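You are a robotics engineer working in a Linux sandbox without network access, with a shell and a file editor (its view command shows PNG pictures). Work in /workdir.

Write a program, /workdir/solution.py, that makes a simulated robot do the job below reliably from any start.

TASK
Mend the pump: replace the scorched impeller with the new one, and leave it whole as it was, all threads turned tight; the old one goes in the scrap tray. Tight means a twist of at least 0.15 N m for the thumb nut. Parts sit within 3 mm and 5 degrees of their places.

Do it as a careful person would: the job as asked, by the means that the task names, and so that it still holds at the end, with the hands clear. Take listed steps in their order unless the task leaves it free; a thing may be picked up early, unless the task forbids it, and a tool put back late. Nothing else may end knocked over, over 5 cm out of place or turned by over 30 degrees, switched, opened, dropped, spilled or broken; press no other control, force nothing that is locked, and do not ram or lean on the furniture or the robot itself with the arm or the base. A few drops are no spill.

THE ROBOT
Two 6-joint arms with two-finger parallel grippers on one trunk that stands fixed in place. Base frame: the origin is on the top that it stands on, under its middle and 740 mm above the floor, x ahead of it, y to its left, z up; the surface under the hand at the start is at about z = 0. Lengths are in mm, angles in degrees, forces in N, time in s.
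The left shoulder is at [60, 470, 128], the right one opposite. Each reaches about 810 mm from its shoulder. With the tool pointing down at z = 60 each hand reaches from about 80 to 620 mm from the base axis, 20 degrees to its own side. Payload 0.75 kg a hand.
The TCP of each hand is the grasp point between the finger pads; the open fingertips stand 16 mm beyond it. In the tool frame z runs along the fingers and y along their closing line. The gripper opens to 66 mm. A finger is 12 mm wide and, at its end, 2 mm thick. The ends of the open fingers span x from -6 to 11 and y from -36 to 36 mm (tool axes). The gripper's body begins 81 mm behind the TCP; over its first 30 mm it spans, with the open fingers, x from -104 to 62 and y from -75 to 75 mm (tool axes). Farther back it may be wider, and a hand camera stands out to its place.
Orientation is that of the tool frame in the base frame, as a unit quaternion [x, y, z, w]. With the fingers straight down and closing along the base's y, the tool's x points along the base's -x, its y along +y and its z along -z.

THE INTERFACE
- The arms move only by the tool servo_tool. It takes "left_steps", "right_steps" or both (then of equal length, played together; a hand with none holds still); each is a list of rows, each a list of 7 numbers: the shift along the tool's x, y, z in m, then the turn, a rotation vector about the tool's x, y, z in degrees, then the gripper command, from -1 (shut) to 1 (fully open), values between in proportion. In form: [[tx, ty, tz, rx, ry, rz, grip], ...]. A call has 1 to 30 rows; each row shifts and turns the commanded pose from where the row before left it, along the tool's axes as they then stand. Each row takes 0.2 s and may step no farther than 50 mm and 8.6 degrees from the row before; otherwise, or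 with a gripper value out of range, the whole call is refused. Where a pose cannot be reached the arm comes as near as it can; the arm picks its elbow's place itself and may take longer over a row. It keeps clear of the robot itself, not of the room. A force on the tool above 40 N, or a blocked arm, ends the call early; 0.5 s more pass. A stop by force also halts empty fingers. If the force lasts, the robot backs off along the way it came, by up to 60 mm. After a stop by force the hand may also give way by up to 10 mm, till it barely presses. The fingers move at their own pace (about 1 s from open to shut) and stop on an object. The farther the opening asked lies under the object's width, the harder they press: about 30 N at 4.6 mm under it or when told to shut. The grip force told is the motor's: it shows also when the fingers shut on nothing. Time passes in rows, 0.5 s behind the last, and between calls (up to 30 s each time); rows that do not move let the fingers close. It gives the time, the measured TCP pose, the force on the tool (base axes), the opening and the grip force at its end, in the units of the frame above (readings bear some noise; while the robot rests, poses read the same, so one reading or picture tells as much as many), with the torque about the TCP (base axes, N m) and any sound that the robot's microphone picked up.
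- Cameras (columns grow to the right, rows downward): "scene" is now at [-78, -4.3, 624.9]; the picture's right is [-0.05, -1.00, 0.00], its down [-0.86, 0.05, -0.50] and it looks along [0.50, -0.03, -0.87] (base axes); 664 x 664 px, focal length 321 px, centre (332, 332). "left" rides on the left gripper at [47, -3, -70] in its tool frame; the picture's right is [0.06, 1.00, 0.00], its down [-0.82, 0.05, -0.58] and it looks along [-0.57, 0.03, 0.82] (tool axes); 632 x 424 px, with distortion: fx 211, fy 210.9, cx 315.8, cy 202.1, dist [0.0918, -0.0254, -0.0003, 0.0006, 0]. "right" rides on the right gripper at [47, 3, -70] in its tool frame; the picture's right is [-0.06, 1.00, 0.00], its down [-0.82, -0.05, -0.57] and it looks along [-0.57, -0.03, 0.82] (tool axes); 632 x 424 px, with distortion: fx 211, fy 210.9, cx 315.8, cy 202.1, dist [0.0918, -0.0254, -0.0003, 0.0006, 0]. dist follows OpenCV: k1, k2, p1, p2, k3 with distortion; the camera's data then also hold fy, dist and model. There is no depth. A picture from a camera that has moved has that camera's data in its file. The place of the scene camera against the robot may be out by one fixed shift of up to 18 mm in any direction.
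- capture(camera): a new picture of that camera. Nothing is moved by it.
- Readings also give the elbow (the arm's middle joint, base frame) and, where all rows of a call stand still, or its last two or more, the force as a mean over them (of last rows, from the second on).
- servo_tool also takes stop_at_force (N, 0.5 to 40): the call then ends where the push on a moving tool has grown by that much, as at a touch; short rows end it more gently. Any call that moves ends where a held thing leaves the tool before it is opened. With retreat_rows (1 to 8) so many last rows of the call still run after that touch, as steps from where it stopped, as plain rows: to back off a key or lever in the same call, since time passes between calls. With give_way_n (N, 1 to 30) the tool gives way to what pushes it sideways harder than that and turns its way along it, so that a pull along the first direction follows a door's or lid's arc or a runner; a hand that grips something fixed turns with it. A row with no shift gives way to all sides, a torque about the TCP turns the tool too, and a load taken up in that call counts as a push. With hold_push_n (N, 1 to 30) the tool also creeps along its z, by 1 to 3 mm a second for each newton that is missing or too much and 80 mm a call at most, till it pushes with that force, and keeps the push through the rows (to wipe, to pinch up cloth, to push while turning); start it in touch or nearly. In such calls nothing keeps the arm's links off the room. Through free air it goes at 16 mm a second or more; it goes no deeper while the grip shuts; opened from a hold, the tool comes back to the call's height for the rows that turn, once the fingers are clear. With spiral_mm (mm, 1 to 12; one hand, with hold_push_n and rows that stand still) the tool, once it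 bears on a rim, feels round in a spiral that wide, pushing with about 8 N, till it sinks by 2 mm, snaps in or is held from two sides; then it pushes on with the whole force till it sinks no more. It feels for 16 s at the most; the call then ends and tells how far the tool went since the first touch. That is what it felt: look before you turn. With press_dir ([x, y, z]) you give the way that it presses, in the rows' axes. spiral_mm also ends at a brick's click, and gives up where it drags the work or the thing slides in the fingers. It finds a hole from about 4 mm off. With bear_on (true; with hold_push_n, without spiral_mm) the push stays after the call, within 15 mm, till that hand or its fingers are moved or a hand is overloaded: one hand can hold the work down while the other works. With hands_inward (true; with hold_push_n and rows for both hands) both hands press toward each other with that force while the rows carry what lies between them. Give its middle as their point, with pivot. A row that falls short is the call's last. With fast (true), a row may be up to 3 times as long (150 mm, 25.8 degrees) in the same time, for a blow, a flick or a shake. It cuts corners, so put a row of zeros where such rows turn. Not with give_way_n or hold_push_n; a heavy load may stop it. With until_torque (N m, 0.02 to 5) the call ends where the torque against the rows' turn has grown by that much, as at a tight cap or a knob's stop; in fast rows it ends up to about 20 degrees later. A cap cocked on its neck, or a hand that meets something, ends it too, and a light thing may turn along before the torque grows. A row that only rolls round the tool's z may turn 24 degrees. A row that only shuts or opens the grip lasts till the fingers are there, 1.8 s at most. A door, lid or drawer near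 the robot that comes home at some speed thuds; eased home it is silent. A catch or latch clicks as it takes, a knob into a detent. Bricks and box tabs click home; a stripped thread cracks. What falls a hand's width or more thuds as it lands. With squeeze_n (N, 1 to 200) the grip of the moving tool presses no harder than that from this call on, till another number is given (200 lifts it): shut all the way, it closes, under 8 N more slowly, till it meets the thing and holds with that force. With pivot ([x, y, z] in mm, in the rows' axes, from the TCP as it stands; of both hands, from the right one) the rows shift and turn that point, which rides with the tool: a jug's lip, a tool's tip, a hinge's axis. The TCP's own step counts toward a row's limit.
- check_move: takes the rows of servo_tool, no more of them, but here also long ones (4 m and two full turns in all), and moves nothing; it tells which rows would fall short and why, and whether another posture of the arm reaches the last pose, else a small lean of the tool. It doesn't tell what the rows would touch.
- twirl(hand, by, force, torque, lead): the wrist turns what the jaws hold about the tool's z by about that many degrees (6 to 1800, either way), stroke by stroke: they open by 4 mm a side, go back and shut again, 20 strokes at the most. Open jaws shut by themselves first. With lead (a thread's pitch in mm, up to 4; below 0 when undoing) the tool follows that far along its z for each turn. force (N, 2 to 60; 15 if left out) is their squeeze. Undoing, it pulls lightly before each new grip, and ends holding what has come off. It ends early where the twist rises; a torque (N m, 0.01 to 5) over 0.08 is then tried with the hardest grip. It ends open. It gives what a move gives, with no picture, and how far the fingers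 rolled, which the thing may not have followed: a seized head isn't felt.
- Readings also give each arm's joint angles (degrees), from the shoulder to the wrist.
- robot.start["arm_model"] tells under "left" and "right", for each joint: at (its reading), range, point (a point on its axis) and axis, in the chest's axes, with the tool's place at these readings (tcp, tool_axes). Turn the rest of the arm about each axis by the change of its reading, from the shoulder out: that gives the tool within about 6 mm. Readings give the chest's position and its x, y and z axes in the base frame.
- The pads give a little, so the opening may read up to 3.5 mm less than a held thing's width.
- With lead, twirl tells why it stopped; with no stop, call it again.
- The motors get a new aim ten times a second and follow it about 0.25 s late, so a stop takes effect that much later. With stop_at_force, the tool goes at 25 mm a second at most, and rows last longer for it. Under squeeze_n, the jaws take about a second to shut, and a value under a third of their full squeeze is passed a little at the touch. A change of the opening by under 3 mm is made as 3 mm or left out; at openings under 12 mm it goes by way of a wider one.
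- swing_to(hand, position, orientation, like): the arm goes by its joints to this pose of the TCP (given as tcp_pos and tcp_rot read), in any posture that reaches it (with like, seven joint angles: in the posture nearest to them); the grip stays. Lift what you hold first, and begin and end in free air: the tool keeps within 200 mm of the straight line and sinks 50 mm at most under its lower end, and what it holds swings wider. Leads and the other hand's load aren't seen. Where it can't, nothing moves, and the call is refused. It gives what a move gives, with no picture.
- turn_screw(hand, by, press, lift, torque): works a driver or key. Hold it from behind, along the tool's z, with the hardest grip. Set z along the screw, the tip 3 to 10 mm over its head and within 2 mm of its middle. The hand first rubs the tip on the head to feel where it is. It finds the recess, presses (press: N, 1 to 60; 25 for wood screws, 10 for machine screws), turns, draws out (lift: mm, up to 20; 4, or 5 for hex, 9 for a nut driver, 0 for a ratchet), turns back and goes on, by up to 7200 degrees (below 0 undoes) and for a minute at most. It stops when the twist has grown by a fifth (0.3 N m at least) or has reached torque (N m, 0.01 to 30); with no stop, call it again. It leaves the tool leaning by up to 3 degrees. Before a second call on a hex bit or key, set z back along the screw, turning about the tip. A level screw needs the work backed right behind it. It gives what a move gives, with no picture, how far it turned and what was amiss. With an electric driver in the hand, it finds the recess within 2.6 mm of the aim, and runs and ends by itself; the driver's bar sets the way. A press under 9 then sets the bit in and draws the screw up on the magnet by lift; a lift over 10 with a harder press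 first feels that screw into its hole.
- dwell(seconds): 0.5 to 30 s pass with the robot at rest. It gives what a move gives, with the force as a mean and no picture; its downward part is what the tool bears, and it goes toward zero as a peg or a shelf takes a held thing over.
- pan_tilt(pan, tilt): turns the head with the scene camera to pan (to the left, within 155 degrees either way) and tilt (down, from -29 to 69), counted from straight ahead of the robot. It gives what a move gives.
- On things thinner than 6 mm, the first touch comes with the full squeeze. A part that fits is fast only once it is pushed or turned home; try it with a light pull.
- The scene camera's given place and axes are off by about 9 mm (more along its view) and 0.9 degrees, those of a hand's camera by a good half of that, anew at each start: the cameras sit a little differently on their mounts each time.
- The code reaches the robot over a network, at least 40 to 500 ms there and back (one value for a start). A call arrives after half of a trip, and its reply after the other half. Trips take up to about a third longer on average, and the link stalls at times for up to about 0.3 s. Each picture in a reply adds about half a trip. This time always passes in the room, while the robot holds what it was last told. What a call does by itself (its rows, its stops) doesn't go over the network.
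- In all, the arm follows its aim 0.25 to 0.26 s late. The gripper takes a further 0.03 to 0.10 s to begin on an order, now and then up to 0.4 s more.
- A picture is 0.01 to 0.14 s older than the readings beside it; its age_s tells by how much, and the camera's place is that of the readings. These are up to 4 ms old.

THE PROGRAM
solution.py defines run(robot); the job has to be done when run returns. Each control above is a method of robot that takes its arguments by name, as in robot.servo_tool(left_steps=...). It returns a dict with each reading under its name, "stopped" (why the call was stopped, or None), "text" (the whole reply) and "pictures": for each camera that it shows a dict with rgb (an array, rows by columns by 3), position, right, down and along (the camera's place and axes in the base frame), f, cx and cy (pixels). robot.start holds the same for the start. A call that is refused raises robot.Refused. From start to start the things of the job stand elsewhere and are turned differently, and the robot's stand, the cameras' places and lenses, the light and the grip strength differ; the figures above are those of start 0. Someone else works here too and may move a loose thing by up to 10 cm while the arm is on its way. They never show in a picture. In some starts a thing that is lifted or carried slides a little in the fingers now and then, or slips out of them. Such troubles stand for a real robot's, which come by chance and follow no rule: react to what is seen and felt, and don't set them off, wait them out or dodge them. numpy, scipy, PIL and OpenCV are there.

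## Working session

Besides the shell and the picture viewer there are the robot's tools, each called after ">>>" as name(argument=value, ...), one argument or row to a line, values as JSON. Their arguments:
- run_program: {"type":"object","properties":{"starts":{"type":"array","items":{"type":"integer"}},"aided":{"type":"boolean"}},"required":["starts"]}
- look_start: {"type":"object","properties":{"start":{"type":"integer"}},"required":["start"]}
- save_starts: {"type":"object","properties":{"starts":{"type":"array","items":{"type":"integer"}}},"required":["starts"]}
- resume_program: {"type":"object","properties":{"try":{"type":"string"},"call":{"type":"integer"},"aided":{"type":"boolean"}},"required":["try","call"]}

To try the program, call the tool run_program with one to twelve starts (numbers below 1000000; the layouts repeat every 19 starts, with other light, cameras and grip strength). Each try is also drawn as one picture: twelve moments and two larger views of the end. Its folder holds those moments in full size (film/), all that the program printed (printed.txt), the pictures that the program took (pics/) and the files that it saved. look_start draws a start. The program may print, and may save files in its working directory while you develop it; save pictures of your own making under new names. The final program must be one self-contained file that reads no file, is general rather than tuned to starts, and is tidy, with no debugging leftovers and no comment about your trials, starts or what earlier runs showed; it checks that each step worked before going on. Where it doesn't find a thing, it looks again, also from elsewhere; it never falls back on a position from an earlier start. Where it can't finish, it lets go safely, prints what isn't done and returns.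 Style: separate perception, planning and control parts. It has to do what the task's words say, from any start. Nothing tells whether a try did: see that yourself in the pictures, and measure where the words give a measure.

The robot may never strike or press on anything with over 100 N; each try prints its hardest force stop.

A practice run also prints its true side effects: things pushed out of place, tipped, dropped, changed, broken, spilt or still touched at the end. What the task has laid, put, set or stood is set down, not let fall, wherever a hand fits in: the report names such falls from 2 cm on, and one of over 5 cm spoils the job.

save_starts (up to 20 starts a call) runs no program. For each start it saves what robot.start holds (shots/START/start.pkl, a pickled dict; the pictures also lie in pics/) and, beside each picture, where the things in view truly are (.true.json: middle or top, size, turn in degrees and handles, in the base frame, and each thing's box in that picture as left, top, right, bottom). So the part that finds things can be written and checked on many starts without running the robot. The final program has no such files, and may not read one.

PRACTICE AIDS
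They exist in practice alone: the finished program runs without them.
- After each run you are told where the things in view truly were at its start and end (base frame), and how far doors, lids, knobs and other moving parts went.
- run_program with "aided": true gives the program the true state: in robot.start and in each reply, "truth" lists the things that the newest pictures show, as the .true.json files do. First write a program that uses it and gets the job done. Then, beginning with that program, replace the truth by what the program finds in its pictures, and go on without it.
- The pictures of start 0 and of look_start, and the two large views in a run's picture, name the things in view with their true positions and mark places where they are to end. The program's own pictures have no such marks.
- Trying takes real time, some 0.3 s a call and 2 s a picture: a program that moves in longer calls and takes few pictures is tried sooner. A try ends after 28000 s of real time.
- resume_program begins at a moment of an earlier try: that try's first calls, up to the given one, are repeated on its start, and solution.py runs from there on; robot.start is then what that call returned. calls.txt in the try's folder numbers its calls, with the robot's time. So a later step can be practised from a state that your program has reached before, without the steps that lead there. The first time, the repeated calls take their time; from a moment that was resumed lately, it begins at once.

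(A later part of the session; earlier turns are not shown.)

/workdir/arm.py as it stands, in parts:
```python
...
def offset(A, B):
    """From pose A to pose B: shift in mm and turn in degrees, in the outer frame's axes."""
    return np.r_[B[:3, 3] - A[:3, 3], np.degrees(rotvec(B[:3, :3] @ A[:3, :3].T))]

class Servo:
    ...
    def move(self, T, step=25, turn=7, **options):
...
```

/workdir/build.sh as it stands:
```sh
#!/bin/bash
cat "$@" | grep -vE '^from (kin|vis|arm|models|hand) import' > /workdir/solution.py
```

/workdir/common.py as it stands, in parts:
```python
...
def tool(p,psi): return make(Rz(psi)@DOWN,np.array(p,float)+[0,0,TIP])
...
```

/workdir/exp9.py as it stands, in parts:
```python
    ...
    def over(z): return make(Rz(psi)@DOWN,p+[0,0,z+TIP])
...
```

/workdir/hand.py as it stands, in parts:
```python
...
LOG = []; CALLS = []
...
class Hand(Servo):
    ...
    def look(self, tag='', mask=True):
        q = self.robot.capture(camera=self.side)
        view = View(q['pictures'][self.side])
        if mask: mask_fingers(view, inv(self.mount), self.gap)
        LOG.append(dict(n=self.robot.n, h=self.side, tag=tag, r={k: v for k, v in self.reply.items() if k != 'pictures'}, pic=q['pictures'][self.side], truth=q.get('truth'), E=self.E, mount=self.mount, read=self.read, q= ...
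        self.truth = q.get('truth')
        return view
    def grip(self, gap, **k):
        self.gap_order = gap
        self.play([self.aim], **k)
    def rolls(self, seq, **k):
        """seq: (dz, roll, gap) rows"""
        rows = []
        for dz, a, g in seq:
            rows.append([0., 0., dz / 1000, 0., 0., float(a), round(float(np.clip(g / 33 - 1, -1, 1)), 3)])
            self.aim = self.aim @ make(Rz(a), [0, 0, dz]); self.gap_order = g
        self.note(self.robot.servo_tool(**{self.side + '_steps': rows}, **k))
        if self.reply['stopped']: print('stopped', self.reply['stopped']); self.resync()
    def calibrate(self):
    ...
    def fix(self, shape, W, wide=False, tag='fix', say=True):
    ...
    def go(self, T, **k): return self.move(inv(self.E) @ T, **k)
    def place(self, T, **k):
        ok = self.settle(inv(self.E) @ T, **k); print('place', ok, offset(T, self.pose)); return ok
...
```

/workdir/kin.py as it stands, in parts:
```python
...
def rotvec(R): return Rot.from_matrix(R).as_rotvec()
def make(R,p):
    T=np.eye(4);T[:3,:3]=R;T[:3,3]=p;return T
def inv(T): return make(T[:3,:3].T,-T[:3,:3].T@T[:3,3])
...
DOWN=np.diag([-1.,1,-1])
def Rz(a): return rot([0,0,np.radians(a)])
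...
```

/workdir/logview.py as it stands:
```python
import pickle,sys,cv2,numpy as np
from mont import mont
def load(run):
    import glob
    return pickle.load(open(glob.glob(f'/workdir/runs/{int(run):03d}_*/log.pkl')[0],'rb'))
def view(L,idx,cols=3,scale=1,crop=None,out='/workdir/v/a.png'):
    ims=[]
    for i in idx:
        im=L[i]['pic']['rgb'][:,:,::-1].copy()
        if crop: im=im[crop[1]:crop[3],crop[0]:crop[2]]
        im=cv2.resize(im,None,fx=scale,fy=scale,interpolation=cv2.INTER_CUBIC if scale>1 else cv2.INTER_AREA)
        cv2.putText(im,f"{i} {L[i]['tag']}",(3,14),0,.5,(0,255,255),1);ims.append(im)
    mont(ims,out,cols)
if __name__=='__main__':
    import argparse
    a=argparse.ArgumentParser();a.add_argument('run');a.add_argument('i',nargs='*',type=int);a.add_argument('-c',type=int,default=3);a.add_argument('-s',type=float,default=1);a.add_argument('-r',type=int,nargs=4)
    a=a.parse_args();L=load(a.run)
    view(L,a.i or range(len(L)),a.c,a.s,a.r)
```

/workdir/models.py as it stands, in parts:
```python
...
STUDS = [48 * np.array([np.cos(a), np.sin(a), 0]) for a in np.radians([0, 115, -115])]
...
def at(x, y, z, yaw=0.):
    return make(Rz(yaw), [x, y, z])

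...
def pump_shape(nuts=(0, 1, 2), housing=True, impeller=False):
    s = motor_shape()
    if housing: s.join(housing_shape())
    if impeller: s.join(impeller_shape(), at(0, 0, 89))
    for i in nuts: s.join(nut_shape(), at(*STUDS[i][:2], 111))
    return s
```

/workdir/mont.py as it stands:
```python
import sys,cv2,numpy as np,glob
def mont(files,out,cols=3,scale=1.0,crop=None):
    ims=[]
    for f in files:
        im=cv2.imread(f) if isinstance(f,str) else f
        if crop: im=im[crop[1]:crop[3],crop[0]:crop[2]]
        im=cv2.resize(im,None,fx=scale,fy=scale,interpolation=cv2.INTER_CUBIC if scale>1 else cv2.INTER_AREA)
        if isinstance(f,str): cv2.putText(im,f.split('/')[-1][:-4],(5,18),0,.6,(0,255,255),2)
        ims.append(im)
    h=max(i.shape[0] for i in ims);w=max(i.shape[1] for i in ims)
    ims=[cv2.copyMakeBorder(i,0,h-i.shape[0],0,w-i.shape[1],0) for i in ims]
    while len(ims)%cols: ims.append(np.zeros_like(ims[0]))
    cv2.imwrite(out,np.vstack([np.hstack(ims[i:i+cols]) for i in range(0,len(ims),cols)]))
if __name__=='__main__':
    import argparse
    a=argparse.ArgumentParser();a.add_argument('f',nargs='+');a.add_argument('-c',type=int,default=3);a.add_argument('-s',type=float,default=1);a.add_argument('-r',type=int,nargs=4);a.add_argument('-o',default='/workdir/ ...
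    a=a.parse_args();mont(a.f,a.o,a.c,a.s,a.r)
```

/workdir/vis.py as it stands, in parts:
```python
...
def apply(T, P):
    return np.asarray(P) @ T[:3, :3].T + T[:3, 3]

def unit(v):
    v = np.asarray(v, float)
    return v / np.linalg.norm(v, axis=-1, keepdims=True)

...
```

```bash
cd /workdir; grep -v '^place True' runs/017*/printed.txt | cut -c1-150 | head -90
```

```text
fix 0 0.79 311 [-1.05 -0.28  0.28  0.19 -0.14 -0.08]
fix 1 0.75 280 [ 0.89  0.15  0.08 -0.06  0.07  0.18]
fix 2 0.75 273 [ 0.67  0.06 -0.24 -0.   -0.06  0.06]
fix 3 0.8 278 [0.39 0.15 0.03 0.03 0.01 0.09]
gap 42.9 [-0.9  0.3  0. ]
[279.57  20.38  90.75] [ 0.8 -0.8 -4.8] 42.9
[279.25  21.61  90.77] [ -1.1   2.3 -10.3] 42.9
[279.08  22.11  90.87] [-1.6  2.5 -7.9] 42.9
[279.09  22.12  90.97] [-1.   3.1 -4.5] 42.9
[278.7   23.06  91.28] [ -1.6   4.2 -12.8] 42.9
   imp 4 (0.72, 0.66, 137) [ 1.34 -3.4  33.34 -1.68  1.14 -0.4 ] [ 2.9 -5.   0.8]
   imp 5 (0.69, 0.68, 152) [-0.1   0.21 22.5  -0.67  0.1  -0.29] [-0.3  1.9 -0.2]
   imp 6 (0.69, 0.8, 175) [-1.29 -0.87 18.77 -0.99 -1.39 -0.89] [1.1 0.1 0.5]
   imp 7 (0.7, 0.78, 170) [-0.17 -0.16 16.2   0.21  0.07  0.39] [ 1.9 -2.9  0.4]
   imp 8 (0.72, 0.77, 172) [-0.07 -0.81 14.07 -0.02 -0.01  0.27] [ 1.7 -5.6  0.5]
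   imp 9 (0.7, 0.81, 178) [-0.74 -0.44 12.12 -0.06 -0.05  0.32] [ 2.  -5.   1.3]
   imp 10 (0.76, 0.77, 169) [-0.47  0.03  9.03  0.66  0.38  0.83] [ 1.2 -4.5  0.9]
   imp 11 (0.76, 0.78, 172) [-0.29 -0.14  8.25  0.62  0.34  0.79] [ 0.1 -2.4  0.6]
   imp 12 (0.79, 0.81, 182) [-0.34 -0.28  6.22  0.53  0.31  0.73] [-1.1 -2.7  2. ]
   imp 13 (0.79, 0.78, 180) [-0.24 -0.23  3.98  0.37  0.23  0.72] [-0.7 -3.2  1.8]
   imp 14 (0.79, 0.79, 183) [-0.21 -0.26  3.13  0.13  0.07  0.71] [-1.  -1.1  2.4]
   imp 15 (0.78, 0.78, 180) [-0.2  -0.27  1.87  0.03  0.25  0.69] [-0.3 -1.1  7.6]
   imp 16 (0.81, 0.81, 187) [-0.18 -0.32  1.84 -0.18  0.01  0.69] [-1.7 -0.5 10.3]
   imp 17 (0.76, 0.79, 182) [-0.22 -0.36  1.91 -0.38  0.09  0.79] [-1.8  0.2 12. ]
   imp 18 (0.78, 0.79, 183) [-0.27 -0.34  1.78 -0.47  0.25  0.76] [-1.3 -0.2 13.1]
   imp 19 (0.79, 0.82, 189) [-0.25 -0.36  1.77 -0.82  0.23  0.77] [-0.9  1.9 15.9]
   imp 20 (0.82, 0.79, 182) [-0.24 -0.35  1.6  -1.14  0.02  0.77] [-2.8  2.5 16.3]
   imp 21 (0.81, 0.78, 181) [-0.2  -0.37  1.48 -1.54 -0.03  0.77] [-3.9  4.3 19. ]
   imp 22 (0.74, 0.8, 184) [-0.42 -0.16  0.79 -1.18  0.49  0.71] [-4.6  4.1 21. ]
['t: 636.9', 'heard: snap']
fix 23 0.74 293 [-1.95  0.22  0.16  0.01  0.1  -0.32]
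    scorched impeller [277.0, 22.0, 98.0] -88.0 0;    pump motor [278.0, 22.0, 67.0] -88.0 0;
CP a call 439
find housing 24 0.79 225 [10.7  -1.95 -3.24  0.8   0.33 -2.17]
place False [-0.72  0.32  0.52 -0.1  -0.31  0.19]
find housing 25 0.84 237 [-0.89 -0.8  -0.53 -0.14  0.02 -0.16]
find housing 26 0.83 197 [-0.84 -0.58  0.04  0.08 -0.12 -0.11]
gap 23.8
housing 27 0.84 168 [-0.36  0.53  0.14  0.05 -0.13 -0.11] [0.24 0.24 0.1  0.12 0.11 0.07]
   housing 28 (0.81, 0.75, 103) [ 0.23 -0.49 55.24  0.49 -0.53 -0.01] [-1.7  4.3 -2.3]
   housing 29 (0.76, 0.74, 92) [ 2.12  0.94 43.12  0.76  0.    0.28] [ 2.3 -4.5 -0.3]
place False [ 0.2  -0.02  1.93  0.17  0.21  0.07]
   housing 30 (0.78, 0.69, 86) [-0.22  0.13 42.76  0.1   0.08  0.09] [-2.3  4.6 -2.5]
   housing 31 (0.77, 0.71, 90) [ 0.33 -0.26 42.19  0.12 -0.03  0.09] [-0.5 -0.6  0.4]
   housing 32 (0.79, 0.75, 96) [ 0.6  -0.85 40.18 -0.1  -0.04  0.05] [ 1.  -2.1  0.8]
   housing 33 (0.79, 0.74, 89) [ 0.53 -0.22 36.12  0.09  0.15  0.03] [ 0.8 -0.8  1.2]
   housing 34 (0.81, 0.75, 92) [ 0.73 -0.71 33.56  0.04  0.04  0.09] [-0.4  0.3  1.6]
   housing 35 (0.84, 0.75, 88) [ 0.41 -0.4  29.55  0.13 -0.19  0.19] [ 0.2 -1.6  1.5]
   housing 36 (0.82, 0.7, 74) [ 0.14  0.07 23.59  0.28 -0.06  0.17] [ 2.3 -2.9  1.8]
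   housing 37 (0.82, 0.78, 74) [ 0.14  0.34 19.81  0.35 -0.02  0.14] [ 0.5 -2.7  0.3]
   housing 38 (0.82, 0.79, 73) [ 0.1   0.4  16.67  0.25 -0.1   0.19] [ 1.6 -3.2  0.8]
   housing 39 (0.85, 0.8, 73) [ 0.12  0.29 15.29  0.23 -0.07  0.12] [ 0.7 -1.5  0.6]
   housing 40 (0.84, 0.78, 70) [-0.01  0.37 12.36  0.28  0.02  0.08] [ 0.7 -2.2  1. ]
   housing 41 (0.87, 0.83, 89) [ 0.5   0.19 10.93  0.22  0.04  0.12] [ 1.3 -2.8  1.1]
   housing 42 (0.85, 0.8, 86) [ 0.4  -0.14  9.52  0.19  0.07  0.15] [-0.4 -0.8  0.4]
   housing 43 (0.81, 0.8, 82) [ 0.12  0.42  3.88  0.24 -0.03  0.18] [ 1.4 -2.2  0.1]
   housing 44 (0.8, 0.81, 83) [ 0.39 -0.07  3.29  0.18  0.    0.31] [-0.5 -0.5  1.2]
   housing 45 (0.78, 0.76, 80) [ 0.23 -0.15  0.16  0.1  -0.04  0.23] [0.9 0.  1.1]
   housing 46 (0.79, 0.77, 80) [ 0.39 -0.29 -0.78  0.08 -0.15  0.21] [ 0.   0.6 11.8]
   housing 47 (0.81, 0.77, 81) [ 0.3  -0.27 -0.78  0.08 -0.21  0.23] [ 0.   1.5 13.2]
fix 48 0.79 344 [-1.72  0.67  0.7  -0.29 -0.14 -0.39]
    pump housing [271.0, 22.0, 113.0] -88.0 0;    pump motor [278.0, 22.0, 67.0] -88.0 0;
CP b call 531
find nut 49 0.93 68 [ 6.27 -3.89 -2.33 -0.12 -0.45 -0.01]
place False [-0.18  0.23  0.07 -0.61 -0.18 -0.04]
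find nut 50 0.96 69 [-1.13 -0.06  0.58  0.24 -0.14 -0.01]
place False [ 0.68  0.43  0.2  -0.49 -0.31 -0.01]
find nut 51 0.82 59 [-0.51 -0.28 -0.13  0.05  0.2  -0.  ]
gap 21.3
nut 52 0.93 41 [-0.47  0.59  0.7   0.36 -0.26  0.  ] [0.29 0.26 0.43 1.35 0.87 3.  ]
   nut 53 (0.84, 0.78, 193) [ 0.94  1.07 25.33 -0.06  0.06  0.5 ] [-0.5 -0.5  1.1]
   nut 54 (0.89, 0.73, 167) [ 0.73  0.55 13.31  0.07 -0.27  0.18] [ 0.4 -1.4  1.4]
   nut 55 (0.84, 0.78, 178) [ 0.1  -0.16 10.85  0.55 -0.3  -0.19] [-0.7  3.  -2.1]
   nut 56 (0.89, 0.79, 183) [ 0.4  -0.74 10.7   0.72 -0.32 -0.28] [ 0.2 -0.4  1. ]
   nut 57 (0.89, 0.79, 190) [ 0.98 -2.16 10.44  0.4  -0.68 -0.25] [ 0.2 -1.8  0.4]
   nut 58 (0.91, 0.75, 170) [ 0.74 -1.36  6.67  0.6  -0.66 -0.24] [ 0.5 -1.1  1.4]
   nut 59 (0.93, 0.74, 166) [ 0.43 -0.32  4.27  0.61 -0.42 -0.22] [ 1.2 -0.1  9.3]
CP c call 587
0 0.62 nut [0.31 0.29 3.61] 0.99 hand [ 0.51 -0.12 -1.09  0.4   0.77 -0.38] [([255.0, 65.0, 122.0], -166.0)]
1 0.6 nut [0.35 0.28 3.01] 0.97 hand [-0.48  0.06 -0.98  0.55  0.98 -0.08] [([255.0, 65.0, 122.0], 8.0)]
2 0.59 nut [0.96 0.31 3.12] 0.94 hand [ 1.35 -0.29 -1.76  0.58  1.41 -0.38] [([255.0, 65.0, 122.0], 179.0)]
3 0.62 nut [0.37 0.28 2.33] 0.92 hand [-0.71 -0.38 -1.12  0.56  1.08 -0.28] [([255.0, 65.0, 121.0], -10.0)]
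4 0.65 nut [0.27 0.29 1.98] 0.93 hand [-0.12 -0.58 -0.97  0.58  0.81 -0.39] [([255.0, 65.0, 121.0], 155.0)]
5 0.62 nut [0.31 0.26 1.46] 0.92 hand [-0.13 -0.98 -1.13  0.49  0.81 -0.19] [([255.0, 65.0, 120.0], -33.0)]
6 0.64 nut [0.3  0.24 0.94] 0.9 hand [ 0.05 -0.04 -1.58  0.74  0.73 -0.11] [([255.0, 65.0, 120.0], 137.0)]
    [0.11, -0.13, 0.04] 27.2 30.1
    [0.1, -0.14, 0.01] 3.4 29.7
    [-0.04, -0.19, 0.02] -20.6 30.5
    [0.04, -0.05, 0.05] -44.7 29.8
(array([0.36, 0.2 , 0.8 ]), 0.8888888888888888) [([271.0, 22.0, 113.0], -88.0), ([255.0, 65.0, 120.0], 40.0), ([277.0, 22.0, 98.0], -88.0), ([278.0, 2
```

```bash
cd /workdir && python - <<'E'
import json
for i in range(19):
    T={t['name']:t for t in json.load(open(f'shots/{i}/pics/000_scene.true.json'))['things']}
    m=T['pump motor']['centre'];n=T.get('new impeller',{})
    print(i,m,n.get('centre'),n.get('yaw'),n.get('tilt'),'rel',[n['centre'][0]-m[0],n['centre'][1]-m[1]] if n else None)
E
cat > exp13.py <<'E'
def main(robot):
    m=[t for t in robot.start['truth'] if t['name']=='pump motor'][0]['centre']
    a,b=Hand(robot,'left'),Hand(robot,'right')
    L,O=(a,b) if m[1]>0 else (b,a)
    O.move(make(DOWN,[260,330 if O is a else -330,250]))
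    L.calibrate()
    W=at(279.3,m[1],0);sh=pump_shape();psi=48
    p=apply(W,STUDS[0]);over=lambda z:tool(p+[0,0,z],psi)
    L.grip(31);L.go(over(175));L.fix(sh,W,True);L.go(over(132),step=5);L.place(over(132));L.fix(sh,W)
    L.go(over(117),step=3);L.place(over(116));L.fix(sh,W)
    def yaw():
        L.look();return [(t['yaw']) for t in L.truth if t['name']=='thumb nut' and t['centre'][0]>300 or t['name']=='pump motor']
    def say(): return (L.reply[L.side+'_torque'][2],round(offset(L.read,L.aim)[5],1),round(offset(over(116),L.pose)[5],1),*[l for l in L.reply['text'].split('\n') if 'heard' in l])
    L.grip(0);out=[]
    for k in range(8): L.rolls([(0,-2,0)]);out.append(say())
    print('undo',out,yaw())
    L.rolls([(0,-16,0)]*2);print(say(),yaw())
    L.rolls([(0,6,0)]*4);print(say(),yaw())
    for k in range(8):
        out=[]
        for j in range(4): L.rolls([(0,3,0)]);out.append(say())
        print(out,yaw(),L.reply[L.side+'_grip_force'])
    L.grip(31);print(yaw())
E
./build.sh kin.py arm.py vis.py models.py hand.py common.py exp13.py
```

```text
0 [280.0, 20.0, 67.0] [230.0, 237.0, 20.0] 24.0 0 rel [-50.0, 217.0]
1 [280.0, -80.0, 67.0] [203.0, 127.0, 20.0] 154.0 0 rel [-77.0, 207.0]
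2 [280.0, -130.0, 67.0] [191.0, 83.0, 20.0] 159.0 0 rel [-89.0, 213.0]
3 [280.0, -130.0, 67.0] [158.0, -56.0, 13.0] -51.0 13 rel [-122.0, 74.0]
4 [280.0, 20.0, 67.0] [166.0, 72.0, 14.0] -67.0 18 rel [-114.0, 52.0]
5 [280.0, 20.0, 67.0] [246.0, 152.0, 20.0] -61.0 0 rel [-34.0, 132.0]
6 [280.0, -130.0, 67.0] [231.0, 47.0, 20.0] 16.0 0 rel [-49.0, 177.0]
7 [280.0, 20.0, 67.0] [240.0, 134.0, 20.0] -136.0 0 rel [-40.0, 114.0]
8 [280.0, 20.0, 67.0] [163.0, 106.0, 14.0] -151.0 16 rel [-117.0, 86.0]
9 [280.0, 20.0, 67.0] [170.0, -21.0, 15.0] -164.0 20 rel [-110.0, -41.0]
10 [280.0, -30.0, 67.0] [201.0, 143.0, 20.0] 131.0 0 rel [-79.0, 173.0]
11 [280.0, 20.0, 67.0] [195.0, 158.0, 20.0] 23.0 0 rel [-85.0, 138.0]
12 [280.0, 20.0, 67.0] [221.0, 175.0, 20.0] -66.0 0 rel [-59.0, 155.0]
13 [280.0, 20.0, 67.0] [265.0, 252.0, 20.0] 124.0 0 rel [-15.0, 232.0]
14 [280.0, 20.0, 67.0] [163.0, -43.0, 14.0] -61.0 16 rel [-117.0, -63.0]
15 [280.0, -30.0, 67.0] [195.0, 146.0, 20.0] 101.0 0 rel [-85.0, 176.0]
16 [280.0, -80.0, 67.0] [159.0, -28.0, 13.0] 77.0 13 rel [-121.0, 52.0]
17 [280.0, 20.0, 67.0] [280.0, 200.0, 20.0] 152.0 0 rel [0.0, 180.0]
18 [280.0, 20.0, 67.0] [178.0, 132.0, 18.0] -4.0 28 rel [-102.0, 112.0]
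```

>>> run_program(
  starts=[1,2,3,4],
  aided=true,
)

```text
start 1: the program ran to its end; ended at 64 s after 80 calls; force stops 0; side effects: none; picture: runs/018_start1/film.png
truly, at the start (base frame, mm): pump housing middle [273.0, -80.0, 113.0], turned -90.0 degrees; new impeller middle [203.0, 127.0, 20.0], turned 154.0 degrees; thumb nut middle [327.0, -80.0, 118.0], turned -90.0 degrees; thumb nut middle [259.0, -36.0, 118.0], turned -90.0 degrees; thumb nut middle [259.0, -123.0, 118.0], turned -90.0 degrees; scorched impeller middle [279.0, -80.0, 98.0], turned -90.0 degrees; pump scrap top [281.0, -295.0, 15.0], turned -90.0 degrees; pump motor middle [280.0, -80.0, 67.0], turned -90.0 degrees; pump job board middle [341.0, -80.0, 17.0], turned -90.0 degrees; scrap tray middle [281.0, -295.0, 25.0], turned -90.0 degrees; pump leaflet middle [616.0, -415.0, 133.0], turned -90.0 degrees
truly, at the end (base frame, mm): pump housing middle [273.0, -80.0, 113.0], turned -90.0 degrees; new impeller middle [203.0, 127.0, 20.0], turned 154.0 degrees; thumb nut middle [327.0, -80.0, 118.0], turned -113.0 degrees; thumb nut middle [259.0, -36.0, 118.0], turned -90.0 degrees; thumb nut middle [259.0, -123.0, 118.0], turned -90.0 degrees; scorched impeller middle [279.0, -80.0, 98.0], turned -90.0 degrees; pump scrap top [281.0, -295.0, 15.0], turned -90.0 degrees; pump motor middle [280.0, -80.0, 67.0], turned -90.0 degrees; pump job board middle [341.0, -80.0, 17.0], turned -90.0 degrees; scrap tray middle [281.0, -295.0, 25.0], turned -90.0 degrees; pump leaflet middle [616.0, -415.0, 133.0], turned -90.0 degrees
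mount right 0.9880952380952381 [-9.33 -1.05 10.62 -0.26 -0.34 -0.34]
fix 3 0.88 315 [ 5.27 -3.41 -1.05 -3.48 -0.89  5.33]
place True [ 0.07 -0.4  -0.59 -0.08 -0.02  0.06]
fix 4 0.83 252 [-0.5   2.38 -0.34  0.08 -0.25  0.53]
place True [-0.16 -0.08  0.78  0.06  0.19 -0.05]
fix 5 0.77 207 [-0.45  0.98 -0.12 -0.02  0.06  0.19]
undo [(-0.05, np.float64(0.5), np.float64(1.8)), (-0.07, np.float64(1.0), np.float64(3.3)), (-0.17, np.float64(1.1), np.float64(5.2)), (-0.14, np.float64(0.8), np.float64(7.5)), (-0.12, np.float64(0.8), np.float64(9.5)), (-0.08, np.float64(0.9), np.float64(11.4)), (-0.06, np.float64(1.0), np.float64(13.3)), (-0.02, np.float64(0.8), np.float64(15.4))] [-80.0, -90.0]
(-0.05, np.float64(1.0), np.float64(47.3)) [-48.0, -90.0]
(0.04, np.float64(-0.3), np.float64(24.6)) [-71.0, -90.0]
[(0.06, np.float64(-0.3), np.float64(21.5)), (0.06, np.float64(-0.2), np.float64(18.5)), (0.06, np.float64(-0.4), np.float64(15.7)), (0.12, np.float64(-0.6), np.float64(12.9))] [-82.0, -90.0] 32.9
[(0.09, np.float64(-0.5), np.float64(9.8)), (0.15, np.float64(-0.7), np.float64(7.0)), (0.18, np.float64(-0.9), np.float64(4.2)), (0.21, np.float64(-0.8), np.float64(1.1))] [-94.0, -90.0] 32.9
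[(0.29, np.float64(-1.2), np.float64(-1.5)), (0.27, np.float64(-1.1), np.float64(-4.6)), (0.34, np.float64(-1.3), np.float64(-7.4)), (0.34, np.float64(-1.3), np.float64(-10.4))] [-104.0, -90.0] 32.7
[(0.37, np.float64(-1.8), np.float64(-12.9)), (0.42, np.float64(-2.0), np.float64(-15.8)), (0.45, np.float64(-2.0), np.float64(-18.8)), (0.44, np.float64(-1.9), np.float64(-21.8))] [-112.0, -90.0] 33.2
[(0.41, np.float64(-1.9), np.float64(-24.8)), (0.42, np.float64(-1.8), np.float64(-27.9)), (0.33, np.float64(-1.4), np.float64(-31.3)), (0.16, np.float64(-1.1), np.float64(-34.6))] [-113.0, -90.0] 33.3
[(0.14, np.float64(-0.8), np.float64(-38.0)), (0.09, np.float64(-0.7), np.float64(-41.0)), (0.13, np.float64(-1.0), np.float64(-43.7)), (0.21, np.float64(-1.5), np.float64(-46.3))] [-113.0, -90.0] 32.9
[(0.27, np.float64(-1.4), np.float64(-49.4)), (0.29, np.float64(-1.7), np.float64(-52.1)), (0.09, np.float64(-0.8), np.float64(-55.9)), (0.18, np.float64(-1.5), np.float64(-58.3))] [-114.0, -90.0] 32.9
[(-0.14, np.float64(-0.3), np.float64(-62.5)), (-0.07, np.float64(-0.5), np.float64(-65.3)), (-0.07, np.float64(-0.6), np.float64(-68.2)), (0.04, np.float64(-0.8), np.float64(-71.0))] [-113.0, -90.0] 33.1
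[-113.0, -90.0]

start 2: the program ran to its end; ended at 67 s after 88 calls; force stops 0; side effects: none; picture: runs/018_start2/film.png
truly, at the start (base frame, mm): pump housing middle [273.0, -130.0, 113.0], turned -90.0 degrees; new impeller middle [191.0, 83.0, 20.0], turned 159.0 degrees; thumb nut middle [327.0, -130.0, 118.0], turned -90.0 degrees; thumb nut middle [259.0, -87.0, 118.0], turned -90.0 degrees; thumb nut middle [259.0, -174.0, 118.0], turned -90.0 degrees; pump scrap top [281.0, -345.0, 15.0], turned -90.0 degrees; scrap tray middle [281.0, -345.0, 25.0], turned -90.0 degrees; pump leaflet middle [611.0, -400.0, 133.0], turned -90.0 degrees; pump motor middle [280.0, -130.0, 67.0], turned -90.0 degrees; pump job board middle [341.0, -130.0, 17.0], turned -90.0 degrees
truly, at the end (base frame, mm): pump housing middle [274.0, -130.0, 113.0], turned -90.0 degrees; new impeller middle [191.0, 83.0, 20.0], turned 159.0 degrees; thumb nut middle [328.0, -130.0, 118.0], turned -115.0 degrees; thumb nut middle [259.0, -86.0, 118.0], turned -90.0 degrees; thumb nut middle [259.0, -173.0, 118.0], turned -90.0 degrees; scorched impeller middle [280.0, -130.0, 98.0], turned -90.0 degrees; pump scrap top [281.0, -345.0, 15.0], turned -90.0 degrees; pump motor middle [280.0, -130.0, 67.0], turned -90.0 degrees; pump job board middle [341.0, -130.0, 17.0], turned -90.0 degrees; scrap tray middle [281.0, -345.0, 25.0], turned -90.0 degrees; pump leaflet middle [611.0, -400.0, 133.0], turned -90.0 degrees
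mount right 0.9851190476190477 [-1.16  2.3   1.01  0.07 -0.75 -0.19]
fix 3 0.88 322 [ 0.61  0.75 -0.95 -0.63 -0.84  1.82]
place True [ 0.09 -0.2  -0.54 -0.22 -0.15  0.07]
fix 4 0.87 299 [-0.54  0.93 -0.32  0.05 -0.07  0.16]
place True [ 0.11 -0.19  0.24 -0.04  0.09  0.1 ]
fix 5 0.79 246 [-0.24 -0.06 -0.26 -0.13  0.16  0.09]
undo [(-0.05, np.float64(0.4), np.float64(1.6)), (-0.07, np.float64(0.7), np.float64(3.3)), (-0.15, np.float64(1.1), np.float64(4.9)), (-0.08, np.float64(0.8), np.float64(7.2)), (-0.08, np.float64(1.0), np.float64(9.0)), (-0.11, np.float64(0.5), np.float64(11.5)), (-0.09, np.float64(0.6), np.float64(13.4)), (-0.06, np.float64(0.4), np.float64(15.6))] [-79.0, -90.0]
(-0.06, np.float64(0.7), np.float64(47.3)) [-47.0, -90.0]
(0.08, np.float64(-0.5), np.float64(24.5)) [-70.0, -90.0]
[(0.07, np.float64(-0.5), np.float64(21.5)), (0.11, np.float64(-0.4), np.float64(18.4)), (0.08, np.float64(-0.7), np.float64(15.7)), (0.09, np.float64(-0.5), np.float64(12.5))] [-82.0, -90.0] 31.9
[(0.15, np.float64(-0.9), np.float64(9.9)), (0.17, np.float64(-1.0), np.float64(7.0)), (0.2, np.float64(-1.2), np.float64(4.2)), (0.2, np.float64(-1.0), np.float64(1.0))] [-94.0, -90.0] 32.2
[(0.27, np.float64(-1.5), np.float64(-1.5)), (0.28, np.float64(-1.4), np.float64(-4.6)), (0.31, np.float64(-1.6), np.float64(-7.4)), (0.3, np.float64(-1.4), np.float64(-10.7))] [-103.0, -90.0] 32.1
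[(0.35, np.float64(-1.9), np.float64(-13.1)), (0.38, np.float64(-1.9), np.float64(-16.1)), (0.43, np.float64(-2.1), np.float64(-19.0)), (0.4, np.float64(-2.0), np.float64(-22.1))] [-110.0, -90.0] 31.9
[(0.38, np.float64(-1.9), np.float64(-25.2)), (0.31, np.float64(-1.8), np.float64(-28.3)), (0.33, np.float64(-1.5), np.float64(-31.6)), (0.14, np.float64(-1.1), np.float64(-34.9))] [-111.0, -90.0] 31.6
[(0.1, np.float64(-0.8), np.float64(-38.2)), (0.18, np.float64(-1.2), np.float64(-40.9)), (0.19, np.float64(-1.5), np.float64(-43.5)), (0.27, np.float64(-1.7), np.float64(-46.4))] [-112.0, -90.0] 32.1
[(0.32, np.float64(-1.7), np.float64(-49.3)), (0.17, np.float64(-1.4), np.float64(-52.7)), (0.23, np.float64(-1.5), np.float64(-55.5)), (0.46, np.float64(-2.6), np.float64(-57.4))] [-113.0, -90.0] 32.1
[(0.19, np.float64(-1.6), np.float64(-61.5)), (0.23, np.float64(-1.7), np.float64(-64.3)), (-0.04, np.float64(-0.9), np.float64(-68.1)), (0.06, np.float64(-1.1), np.float64(-70.9))] [-115.0, -90.0] 32.1
[-115.0, -90.0]

start 3: the program ran to its end; ended at 81 s after 88 calls; force stops 0; side effects: none; picture: runs/018_start3/film.png
truly, at the start (base frame, mm): pump housing middle [273.0, -130.0, 113.0], turned -90.0 degrees; new impeller middle [158.0, -56.0, 13.0], turned -51.0 degrees; thumb nut middle [327.0, -130.0, 118.0], turned -90.0 degrees; thumb nut middle [259.0, -87.0, 118.0], turned -90.0 degrees; thumb nut middle [259.0, -174.0, 118.0], turned -90.0 degrees; pump scrap top [281.0, -345.0, 15.0], turned -90.0 degrees; scrap tray middle [281.0, -345.0, 25.0], turned -90.0 degrees; pump leaflet middle [611.0, -400.0, 133.0], turned -90.0 degrees; pump motor middle [280.0, -130.0, 67.0], turned -90.0 degrees; pump job board middle [341.0, -130.0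, 17.0], turned -90.0 degrees
truly, at the end (base frame, mm): pump housing middle [273.0, -130.0, 113.0], turned -90.0 degrees; new impeller middle [159.0, -56.0, 9.0], turned -51.0 degrees; thumb nut middle [327.0, -130.0, 118.0], turned -113.0 degrees; thumb nut middle [259.0, -86.0, 118.0], turned -90.0 degrees; thumb nut middle [259.0, -173.0, 118.0], turned -90.0 degrees; scorched impeller middle [279.0, -130.0, 98.0], turned -90.0 degrees; pump scrap top [281.0, -345.0, 15.0], turned -90.0 degrees; pump motor middle [280.0, -130.0, 67.0], turned -90.0 degrees; pump job board middle [341.0, -130.0, 17.0], turned -90.0 degrees; scrap tray middle [281.0, -345.0, 25.0], turned -90.0 degrees; pump leaflet middle [611.0, -400.0, 133.0], turned -90.0 degrees
mount right 0.9970238095238095 [-9.12 -1.86  0.59  0.37 -0.36  0.15]
fix 3 0.9 322 [ 0.48 -0.79 -0.43  0.27  1.33  2.66]
place True [ 0.34 -0.15  0.66 -0.12 -0.39  0.07]
fix 4 0.83 256 [ 0.96 -1.04 -0.22 -0.22  0.01 -0.18]
place True [ 0.03  0.07  0.46  0.07 -0.43 -0.08]
fix 5 0.77 217 [-0.18  0.1   0.03 -0.05  0.08  0.03]
undo [(-0.07, np.float64(0.5), np.float64(1.7)), (-0.09, np.float64(0.8), np.float64(3.4)), (-0.16, np.float64(0.9), np.float64(5.3)), (-0.14, np.float64(1.0), np.float64(7.2)), (-0.15, np.float64(0.8), np.float64(9.4)), (-0.11, np.float64(0.8), np.float64(11.4)), (-0.08, np.float64(0.8), np.float64(13.4)), (-0.07, np.float64(0.6), np.float64(15.6))] [-79.0, -90.0]
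(-0.04, np.float64(0.8), np.float64(47.4)) [-47.0, -90.0]
(0.04, np.float64(-0.6), np.float64(24.8)) [-70.0, -90.0]
[(0.06, np.float64(-0.4), np.float64(21.6)), (0.08, np.float64(-0.4), np.float64(18.6)), (0.06, np.float64(-0.5), np.float64(15.7)), (0.08, np.float64(-0.8), np.float64(13.0))] [-82.0, -90.0] 32.8
[(0.1, np.float64(-0.7), np.float64(9.9)), (0.14, np.float64(-0.5), np.float64(6.7)), (0.16, np.float64(-1.0), np.float64(4.2)), (0.22, np.float64(-1.2), np.float64(1.4))] [-94.0, -90.0] 32.9
[(0.26, np.float64(-1.0), np.float64(-1.8)), (0.31, np.float64(-1.8), np.float64(-4.0)), (0.35, np.float64(-1.7), np.float64(-7.1)), (0.37, np.float64(-1.4), np.float64(-10.3))] [-104.0, -90.0] 33.1
[(0.37, np.float64(-1.9), np.float64(-12.9)), (0.43, np.float64(-2.0), np.float64(-15.8)), (0.44, np.float64(-2.3), np.float64(-18.5)), (0.44, np.float64(-2.2), np.float64(-21.6))] [-111.0, -90.0] 32.9
[(0.38, np.float64(-2.0), np.float64(-24.8)), (0.37, np.float64(-1.5), np.float64(-28.3)), (0.28, np.float64(-1.7), np.float64(-31.1)), (0.22, np.float64(-1.3), np.float64(-34.5))] [-112.0, -90.0] 32.7
[(0.18, np.float64(-1.2), np.float64(-37.6)), (0.15, np.float64(-0.7), np.float64(-41.1)), (0.21, np.float64(-1.2), np.float64(-43.6)), (0.31, np.float64(-1.4), np.float64(-46.4))] [-113.0, -90.0] 33.1
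[(0.27, np.float64(-1.9), np.float64(-48.9)), (0.29, np.float64(-1.7), np.float64(-52.1)), (0.11, np.float64(-0.9), np.float64(-55.9)), (0.18, np.float64(-1.4), np.float64(-58.4))] [-113.0, -90.0] 32.9
[(-0.13, np.float64(-0.3), np.float64(-62.5)), (-0.04, np.float64(-0.3), np.float64(-65.5)), (-0.02, np.float64(-0.8), np.float64(-68.0)), (0.07, np.float64(-1.0), np.float64(-70.8))] [-113.0, -90.0] 33.1
[-113.0, -90.0]

start 4: the program ran to its end; ended at 74 s after 93 calls; force stops 0; side effects: none; picture: runs/018_start4/film.png
truly, at the start (base frame, mm): pump housing middle [273.0, 20.0, 113.0], turned -90.0 degrees; new impeller middle [166.0, 72.0, 14.0], turned -67.0 degrees; thumb nut middle [327.0, 20.0, 118.0], turned -90.0 degrees; thumb nut middle [259.0, 63.0, 118.0], turned -90.0 degrees; thumb nut middle [259.0, -24.0, 118.0], turned -90.0 degrees; pump scrap top [281.0, -195.0, 15.0], turned -90.0 degrees; scrap tray middle [281.0, -195.0, 25.0], turned -90.0 degrees; pump motor middle [280.0, 20.0, 67.0], turned -90.0 degrees; pump job board middle [341.0, 20.0, 17.0], turned -90.0 degrees; pump leaflet middle [611.0, -250.0, 133.0], turned -90.0 degrees
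truly, at the end (base frame, mm): pump housing middle [277.0, 21.0, 113.0], turned -94.0 degrees; new impeller middle [166.0, 72.0, 14.0], turned -68.0 degrees; thumb nut middle [331.0, 18.0, 118.0], turned -112.0 degrees; thumb nut middle [266.0, 66.0, 118.0], turned -94.0 degrees; thumb nut middle [260.0, -21.0, 118.0], turned -94.0 degrees; scorched impeller middle [283.0, 21.0, 98.0], turned -94.0 degrees; pump scrap top [281.0, -195.0, 15.0], turned -90.0 degrees; pump motor middle [284.0, 21.0, 67.0], turned -94.0 degrees; pump job board middle [341.0, 20.0, 17.0], turned -90.0 degrees; scrap tray middle [281.0, -195.0, 25.0], turned -90.0 degrees; pump leaflet middle [611.0, -250.0, 133.0], turned -90.0 degrees
mount left 0.9761904761904762 [ 3.45  0.48  0.64 -0.11  0.    0.27]
fix 3 0.81 315 [ 2.69 -1.48 -0.99  2.41 -2.98  0.82]
place True [-0.02  0.25  0.44 -0.01 -0.23  0.07]
fix 4 0.84 311 [-2.06 -0.9  -0.38  0.14 -0.06 -0.81]
place False [ 0.4  -0.7   1.05 -0.22 -0.02  0.07]
fix 5 0.79 272 [-0.94 -0.44 -0.45 -0.08  0.1  -0.1 ]
undo [(-0.12, np.float64(0.6), np.float64(1.1)), (-0.1, np.float64(0.7), np.float64(3.0)), (-0.13, np.float64(0.6), np.float64(5.0)), (-0.13, np.float64(0.8), np.float64(6.8)), (-0.08, np.float64(0.8), np.float64(8.8)), (-0.05, np.float64(0.6), np.float64(11.0)), (-0.08, np.float64(0.5), np.float64(13.1)), (-0.02, np.float64(0.8), np.float64(14.9))] [-78.0, -90.0]
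(-0.03, np.float64(0.6), np.float64(47.1)) [-46.0, -90.0]
(0.03, np.float64(-0.4), np.float64(24.0)) [-69.0, -90.0]
[(0.03, np.float64(-0.6), np.float64(21.2)), (0.07, np.float64(-0.3), np.float64(18.0)), (0.1, np.float64(-0.7), np.float64(15.4)), (0.05, np.float64(-0.5), np.float64(12.2))] [-81.0, -90.0] 32.6
[(0.12, np.float64(-0.8), np.float64(9.5)), (0.17, np.float64(-0.7), np.float64(6.3)), (0.18, np.float64(-0.9), np.float64(3.5)), (0.14, np.float64(-1.1), np.float64(0.7))] [-92.0, -90.0] 33.3
[(0.28, np.float64(-1.1), np.float64(-2.2)), (0.28, np.float64(-1.1), np.float64(-5.2)), (0.34, np.float64(-1.3), np.float64(-8.0)), (0.34, np.float64(-1.7), np.float64(-10.7))] [-103.0, -90.0] 32.7
[(0.33, np.float64(-1.9), np.float64(-13.4)), (0.41, np.float64(-1.9), np.float64(-16.5)), (0.36, np.float64(-1.9), np.float64(-19.5)), (0.33, np.float64(-1.5), np.float64(-22.8))] [-107.0, -90.0] 32.9
[(0.25, np.float64(-1.3), np.float64(-26.0)), (0.18, np.float64(-1.0), np.float64(-29.3)), (0.14, np.float64(-0.6), np.float64(-32.7)), (0.16, np.float64(-1.0), np.float64(-35.3))] [-108.0, -90.0] 32.7
[(0.26, np.float64(-0.9), np.float64(-38.4)), (0.3, np.float64(-1.0), np.float64(-41.3)), (0.31, np.float64(-1.2), np.float64(-44.0)), (0.17, np.float64(-0.7), np.float64(-47.6))] [-109.0, -91.0] 32.9
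[(0.32, np.float64(-0.9), np.float64(-50.4)), (0.01, np.float64(0.1), np.float64(-54.4)), (0.04, np.float64(0.2), np.float64(-57.4)), (0.08, np.float64(-0.3), np.float64(-60.0))] [-110.0, -92.0] 32.6
[(0.1, np.float64(-0.4), np.float64(-62.9)), (0.15, np.float64(-0.7), np.float64(-65.6)), (0.15, np.float64(-0.4), np.float64(-68.9)), (0.39, np.float64(-1.7), np.float64(-70.6))] [-112.0, -94.0] 32.8
[-112.0, -94.0]
```

```bash
cd /workdir; ls -d runs/01[89]* runs/02*; stat -c '%y %n' runs/01[89]*/{solution.py,printed.txt} runs/02*/{solution.py,printed.txt}
```

```text
runs/018_start1
runs/018_start2
runs/018_start3
runs/018_start4
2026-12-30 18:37:24.524014647 +0000 runs/018_start1/solution.py
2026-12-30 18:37:24.388670095 +0000 runs/018_start2/solution.py
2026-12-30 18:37:23.937423832 +0000 runs/018_start3/solution.py
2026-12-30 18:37:24.345397050 +0000 runs/018_start4/solution.py
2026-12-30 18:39:14.336718853 +0000 runs/018_start1/printed.txt
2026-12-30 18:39:13.797182996 +0000 runs/018_start2/printed.txt
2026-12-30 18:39:29.244719566 +0000 runs/018_start3/printed.txt
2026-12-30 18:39:22.800719258 +0000 runs/018_start4/printed.txtls: cannot access 'runs/02*': No such file or directory
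stat: cannot statx 'runs/02*/solution.py': No such file or directory
stat: cannot statx 'runs/02*/printed.txt': No such file or directory
```

```bash
cd /workdir && cat > exp14.py <<'E'
def main(robot):
    L,R=Hand(robot,'left'),Hand(robot,'right')
    def scene(tag):
        q=robot.capture(camera='scene');LOG.append(dict(h='scene',tag=tag,pic=q['pictures']['scene'],L=L.read,R=R.read))
    R.move(make(DOWN,[300,-250,250]))
    # right hand looks at the left hand and at the mast, level
    def aimcam(H,eye,target):
        z=unit(np.array(target,float)-eye);x=unit(np.cross(z,[0,0,1.]))*-1;y=np.cross(z,x)
        return make(np.column_stack([x,y,z]),eye)@inv(H.mount)
    L.move(make(DOWN,[300,150,220]));L.grip(52)
    T=aimcam(R,np.array([300,-150,330.]),[300,150,300]);print(T)
    R.move(T)
    for psi in (0,-45,-90,-180):
        L.move(make(Rz(psi)@DOWN,[300,100,220]));R.look('hand%d'%psi);LOG[-1]['other']=L.read;scene('s')
    L.move(make(DOWN,[300,300,220]))
    R.move(aimcam(R,np.array([130,-230,260.]),[40,0,150]));R.look('mast')
    R.move(aimcam(R,np.array([200,-200,230.]),[40,0,120]));R.look('mast')
    R.move(make(DOWN,[300,-300,250]))
    L.move(make(DOWN,[220,60,200]))
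    for psi in (0,-45,-90,-135,-180,45,90):
      res=[]
      for x in (170,155,140,125,110):
        rows=[];aim=L.aim
        for T in (make(Rz(psi/2)@DOWN,[220,60,200]),make(Rz(psi)@DOWN,[220,-21,200]),make(Rz(psi)@DOWN,[x,-21,200]),make(Rz(psi)@DOWN,[x,-21,25])):
            D=inv(aim)@T;aim=T;rows.append([*map(float,D[:3,3]/1000),*map(float,np.degrees(rotvec(D[:3,:3]))),.6])
        r=robot.check_move(left_steps=rows);res.append((x,r['text'][:150].replace('\n',' | ')))
        if 'row' in r['text'] and 'short' in r['text']: break
      print(psi,res[-1])
E
./build.sh kin.py arm.py vis.py models.py hand.py common.py exp14.py
```

```text
(no output)
```

>>> run_program(
  starts=[9],
  aided=true,
)

```text
start 9: the program ran to its end; ended at 44 s after 58 calls; force stops 0; side effects: none; picture: runs/019_start9/film.png
truly, at the start (base frame, mm): pump housing middle [273.0, 20.0, 113.0], turned -90.0 degrees; new impeller middle [170.0, -21.0, 15.0], turned -164.0 degrees; thumb nut middle [327.0, 20.0, 118.0], turned -90.0 degrees; thumb nut middle [259.0, 63.0, 118.0], turned -90.0 degrees; thumb nut middle [259.0, -24.0, 118.0], turned -90.0 degrees; scorched impeller middle [279.0, 20.0, 98.0], turned -90.0 degrees; pump scrap top [281.0, -195.0, 15.0], turned -90.0 degrees; pump motor middle [280.0, 20.0, 67.0], turned -90.0 degrees; scrap tray middle [281.0, -195.0, 25.0], turned -90.0 degrees; pump job board middle [341.0, 20.0, 17.0], turned -90.0 degrees; pump leaflet middle [618.0, -232.0, 133.0], turned -89.0 degrees
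truly, at the end (base frame, mm): pump housing middle [273.0, 20.0, 113.0], turned -90.0 degrees; new impeller middle [170.0, -21.0, 15.0], turned -164.0 degrees; thumb nut middle [327.0, 20.0, 118.0], turned -90.0 degrees; thumb nut middle [259.0, 63.0, 118.0], turned -90.0 degrees; thumb nut middle [259.0, -24.0, 118.0], turned -90.0 degrees; scorched impeller middle [279.0, 20.0, 98.0], turned -90.0 degrees; pump scrap top [281.0, -195.0, 15.0], turned -90.0 degrees; pump motor middle [280.0, 20.0, 67.0], turned -90.0 degrees; pump job board middle [341.0, 20.0, 17.0], turned -90.0 degrees; scrap tray middle [281.0, -195.0, 25.0], turned -90.0 degrees; pump leaflet middle [618.0, -232.0, 133.0], turned -89.0 degrees
[[  0.06  -1.    -0.   300.  ]
 [ -0.65  -0.04   0.76 -66.74]
 [ -0.76  -0.05  -0.65 320.75]
 [  0.     0.     0.     1.  ]]
0 (110, 'every row is in reach')
-45 (110, 'every row is in reach')
-90 (110, 'every row is in reach')
-135 (110, 'every row is in reach')
-180 (110, "left hand would fall short: row 4 (row 4: the arm would meet the robot's body; short by 16.0 mm and 0.0 degrees; no clear posture reaches the last pos")
45 (110, 'every row is in reach')
90 (110, 'every row is in reach')
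```

```bash
cd /workdir && python logview.py 19 0 2 4 8 9 3 -c 3 -s 0.85
```

```text
(no output)
```

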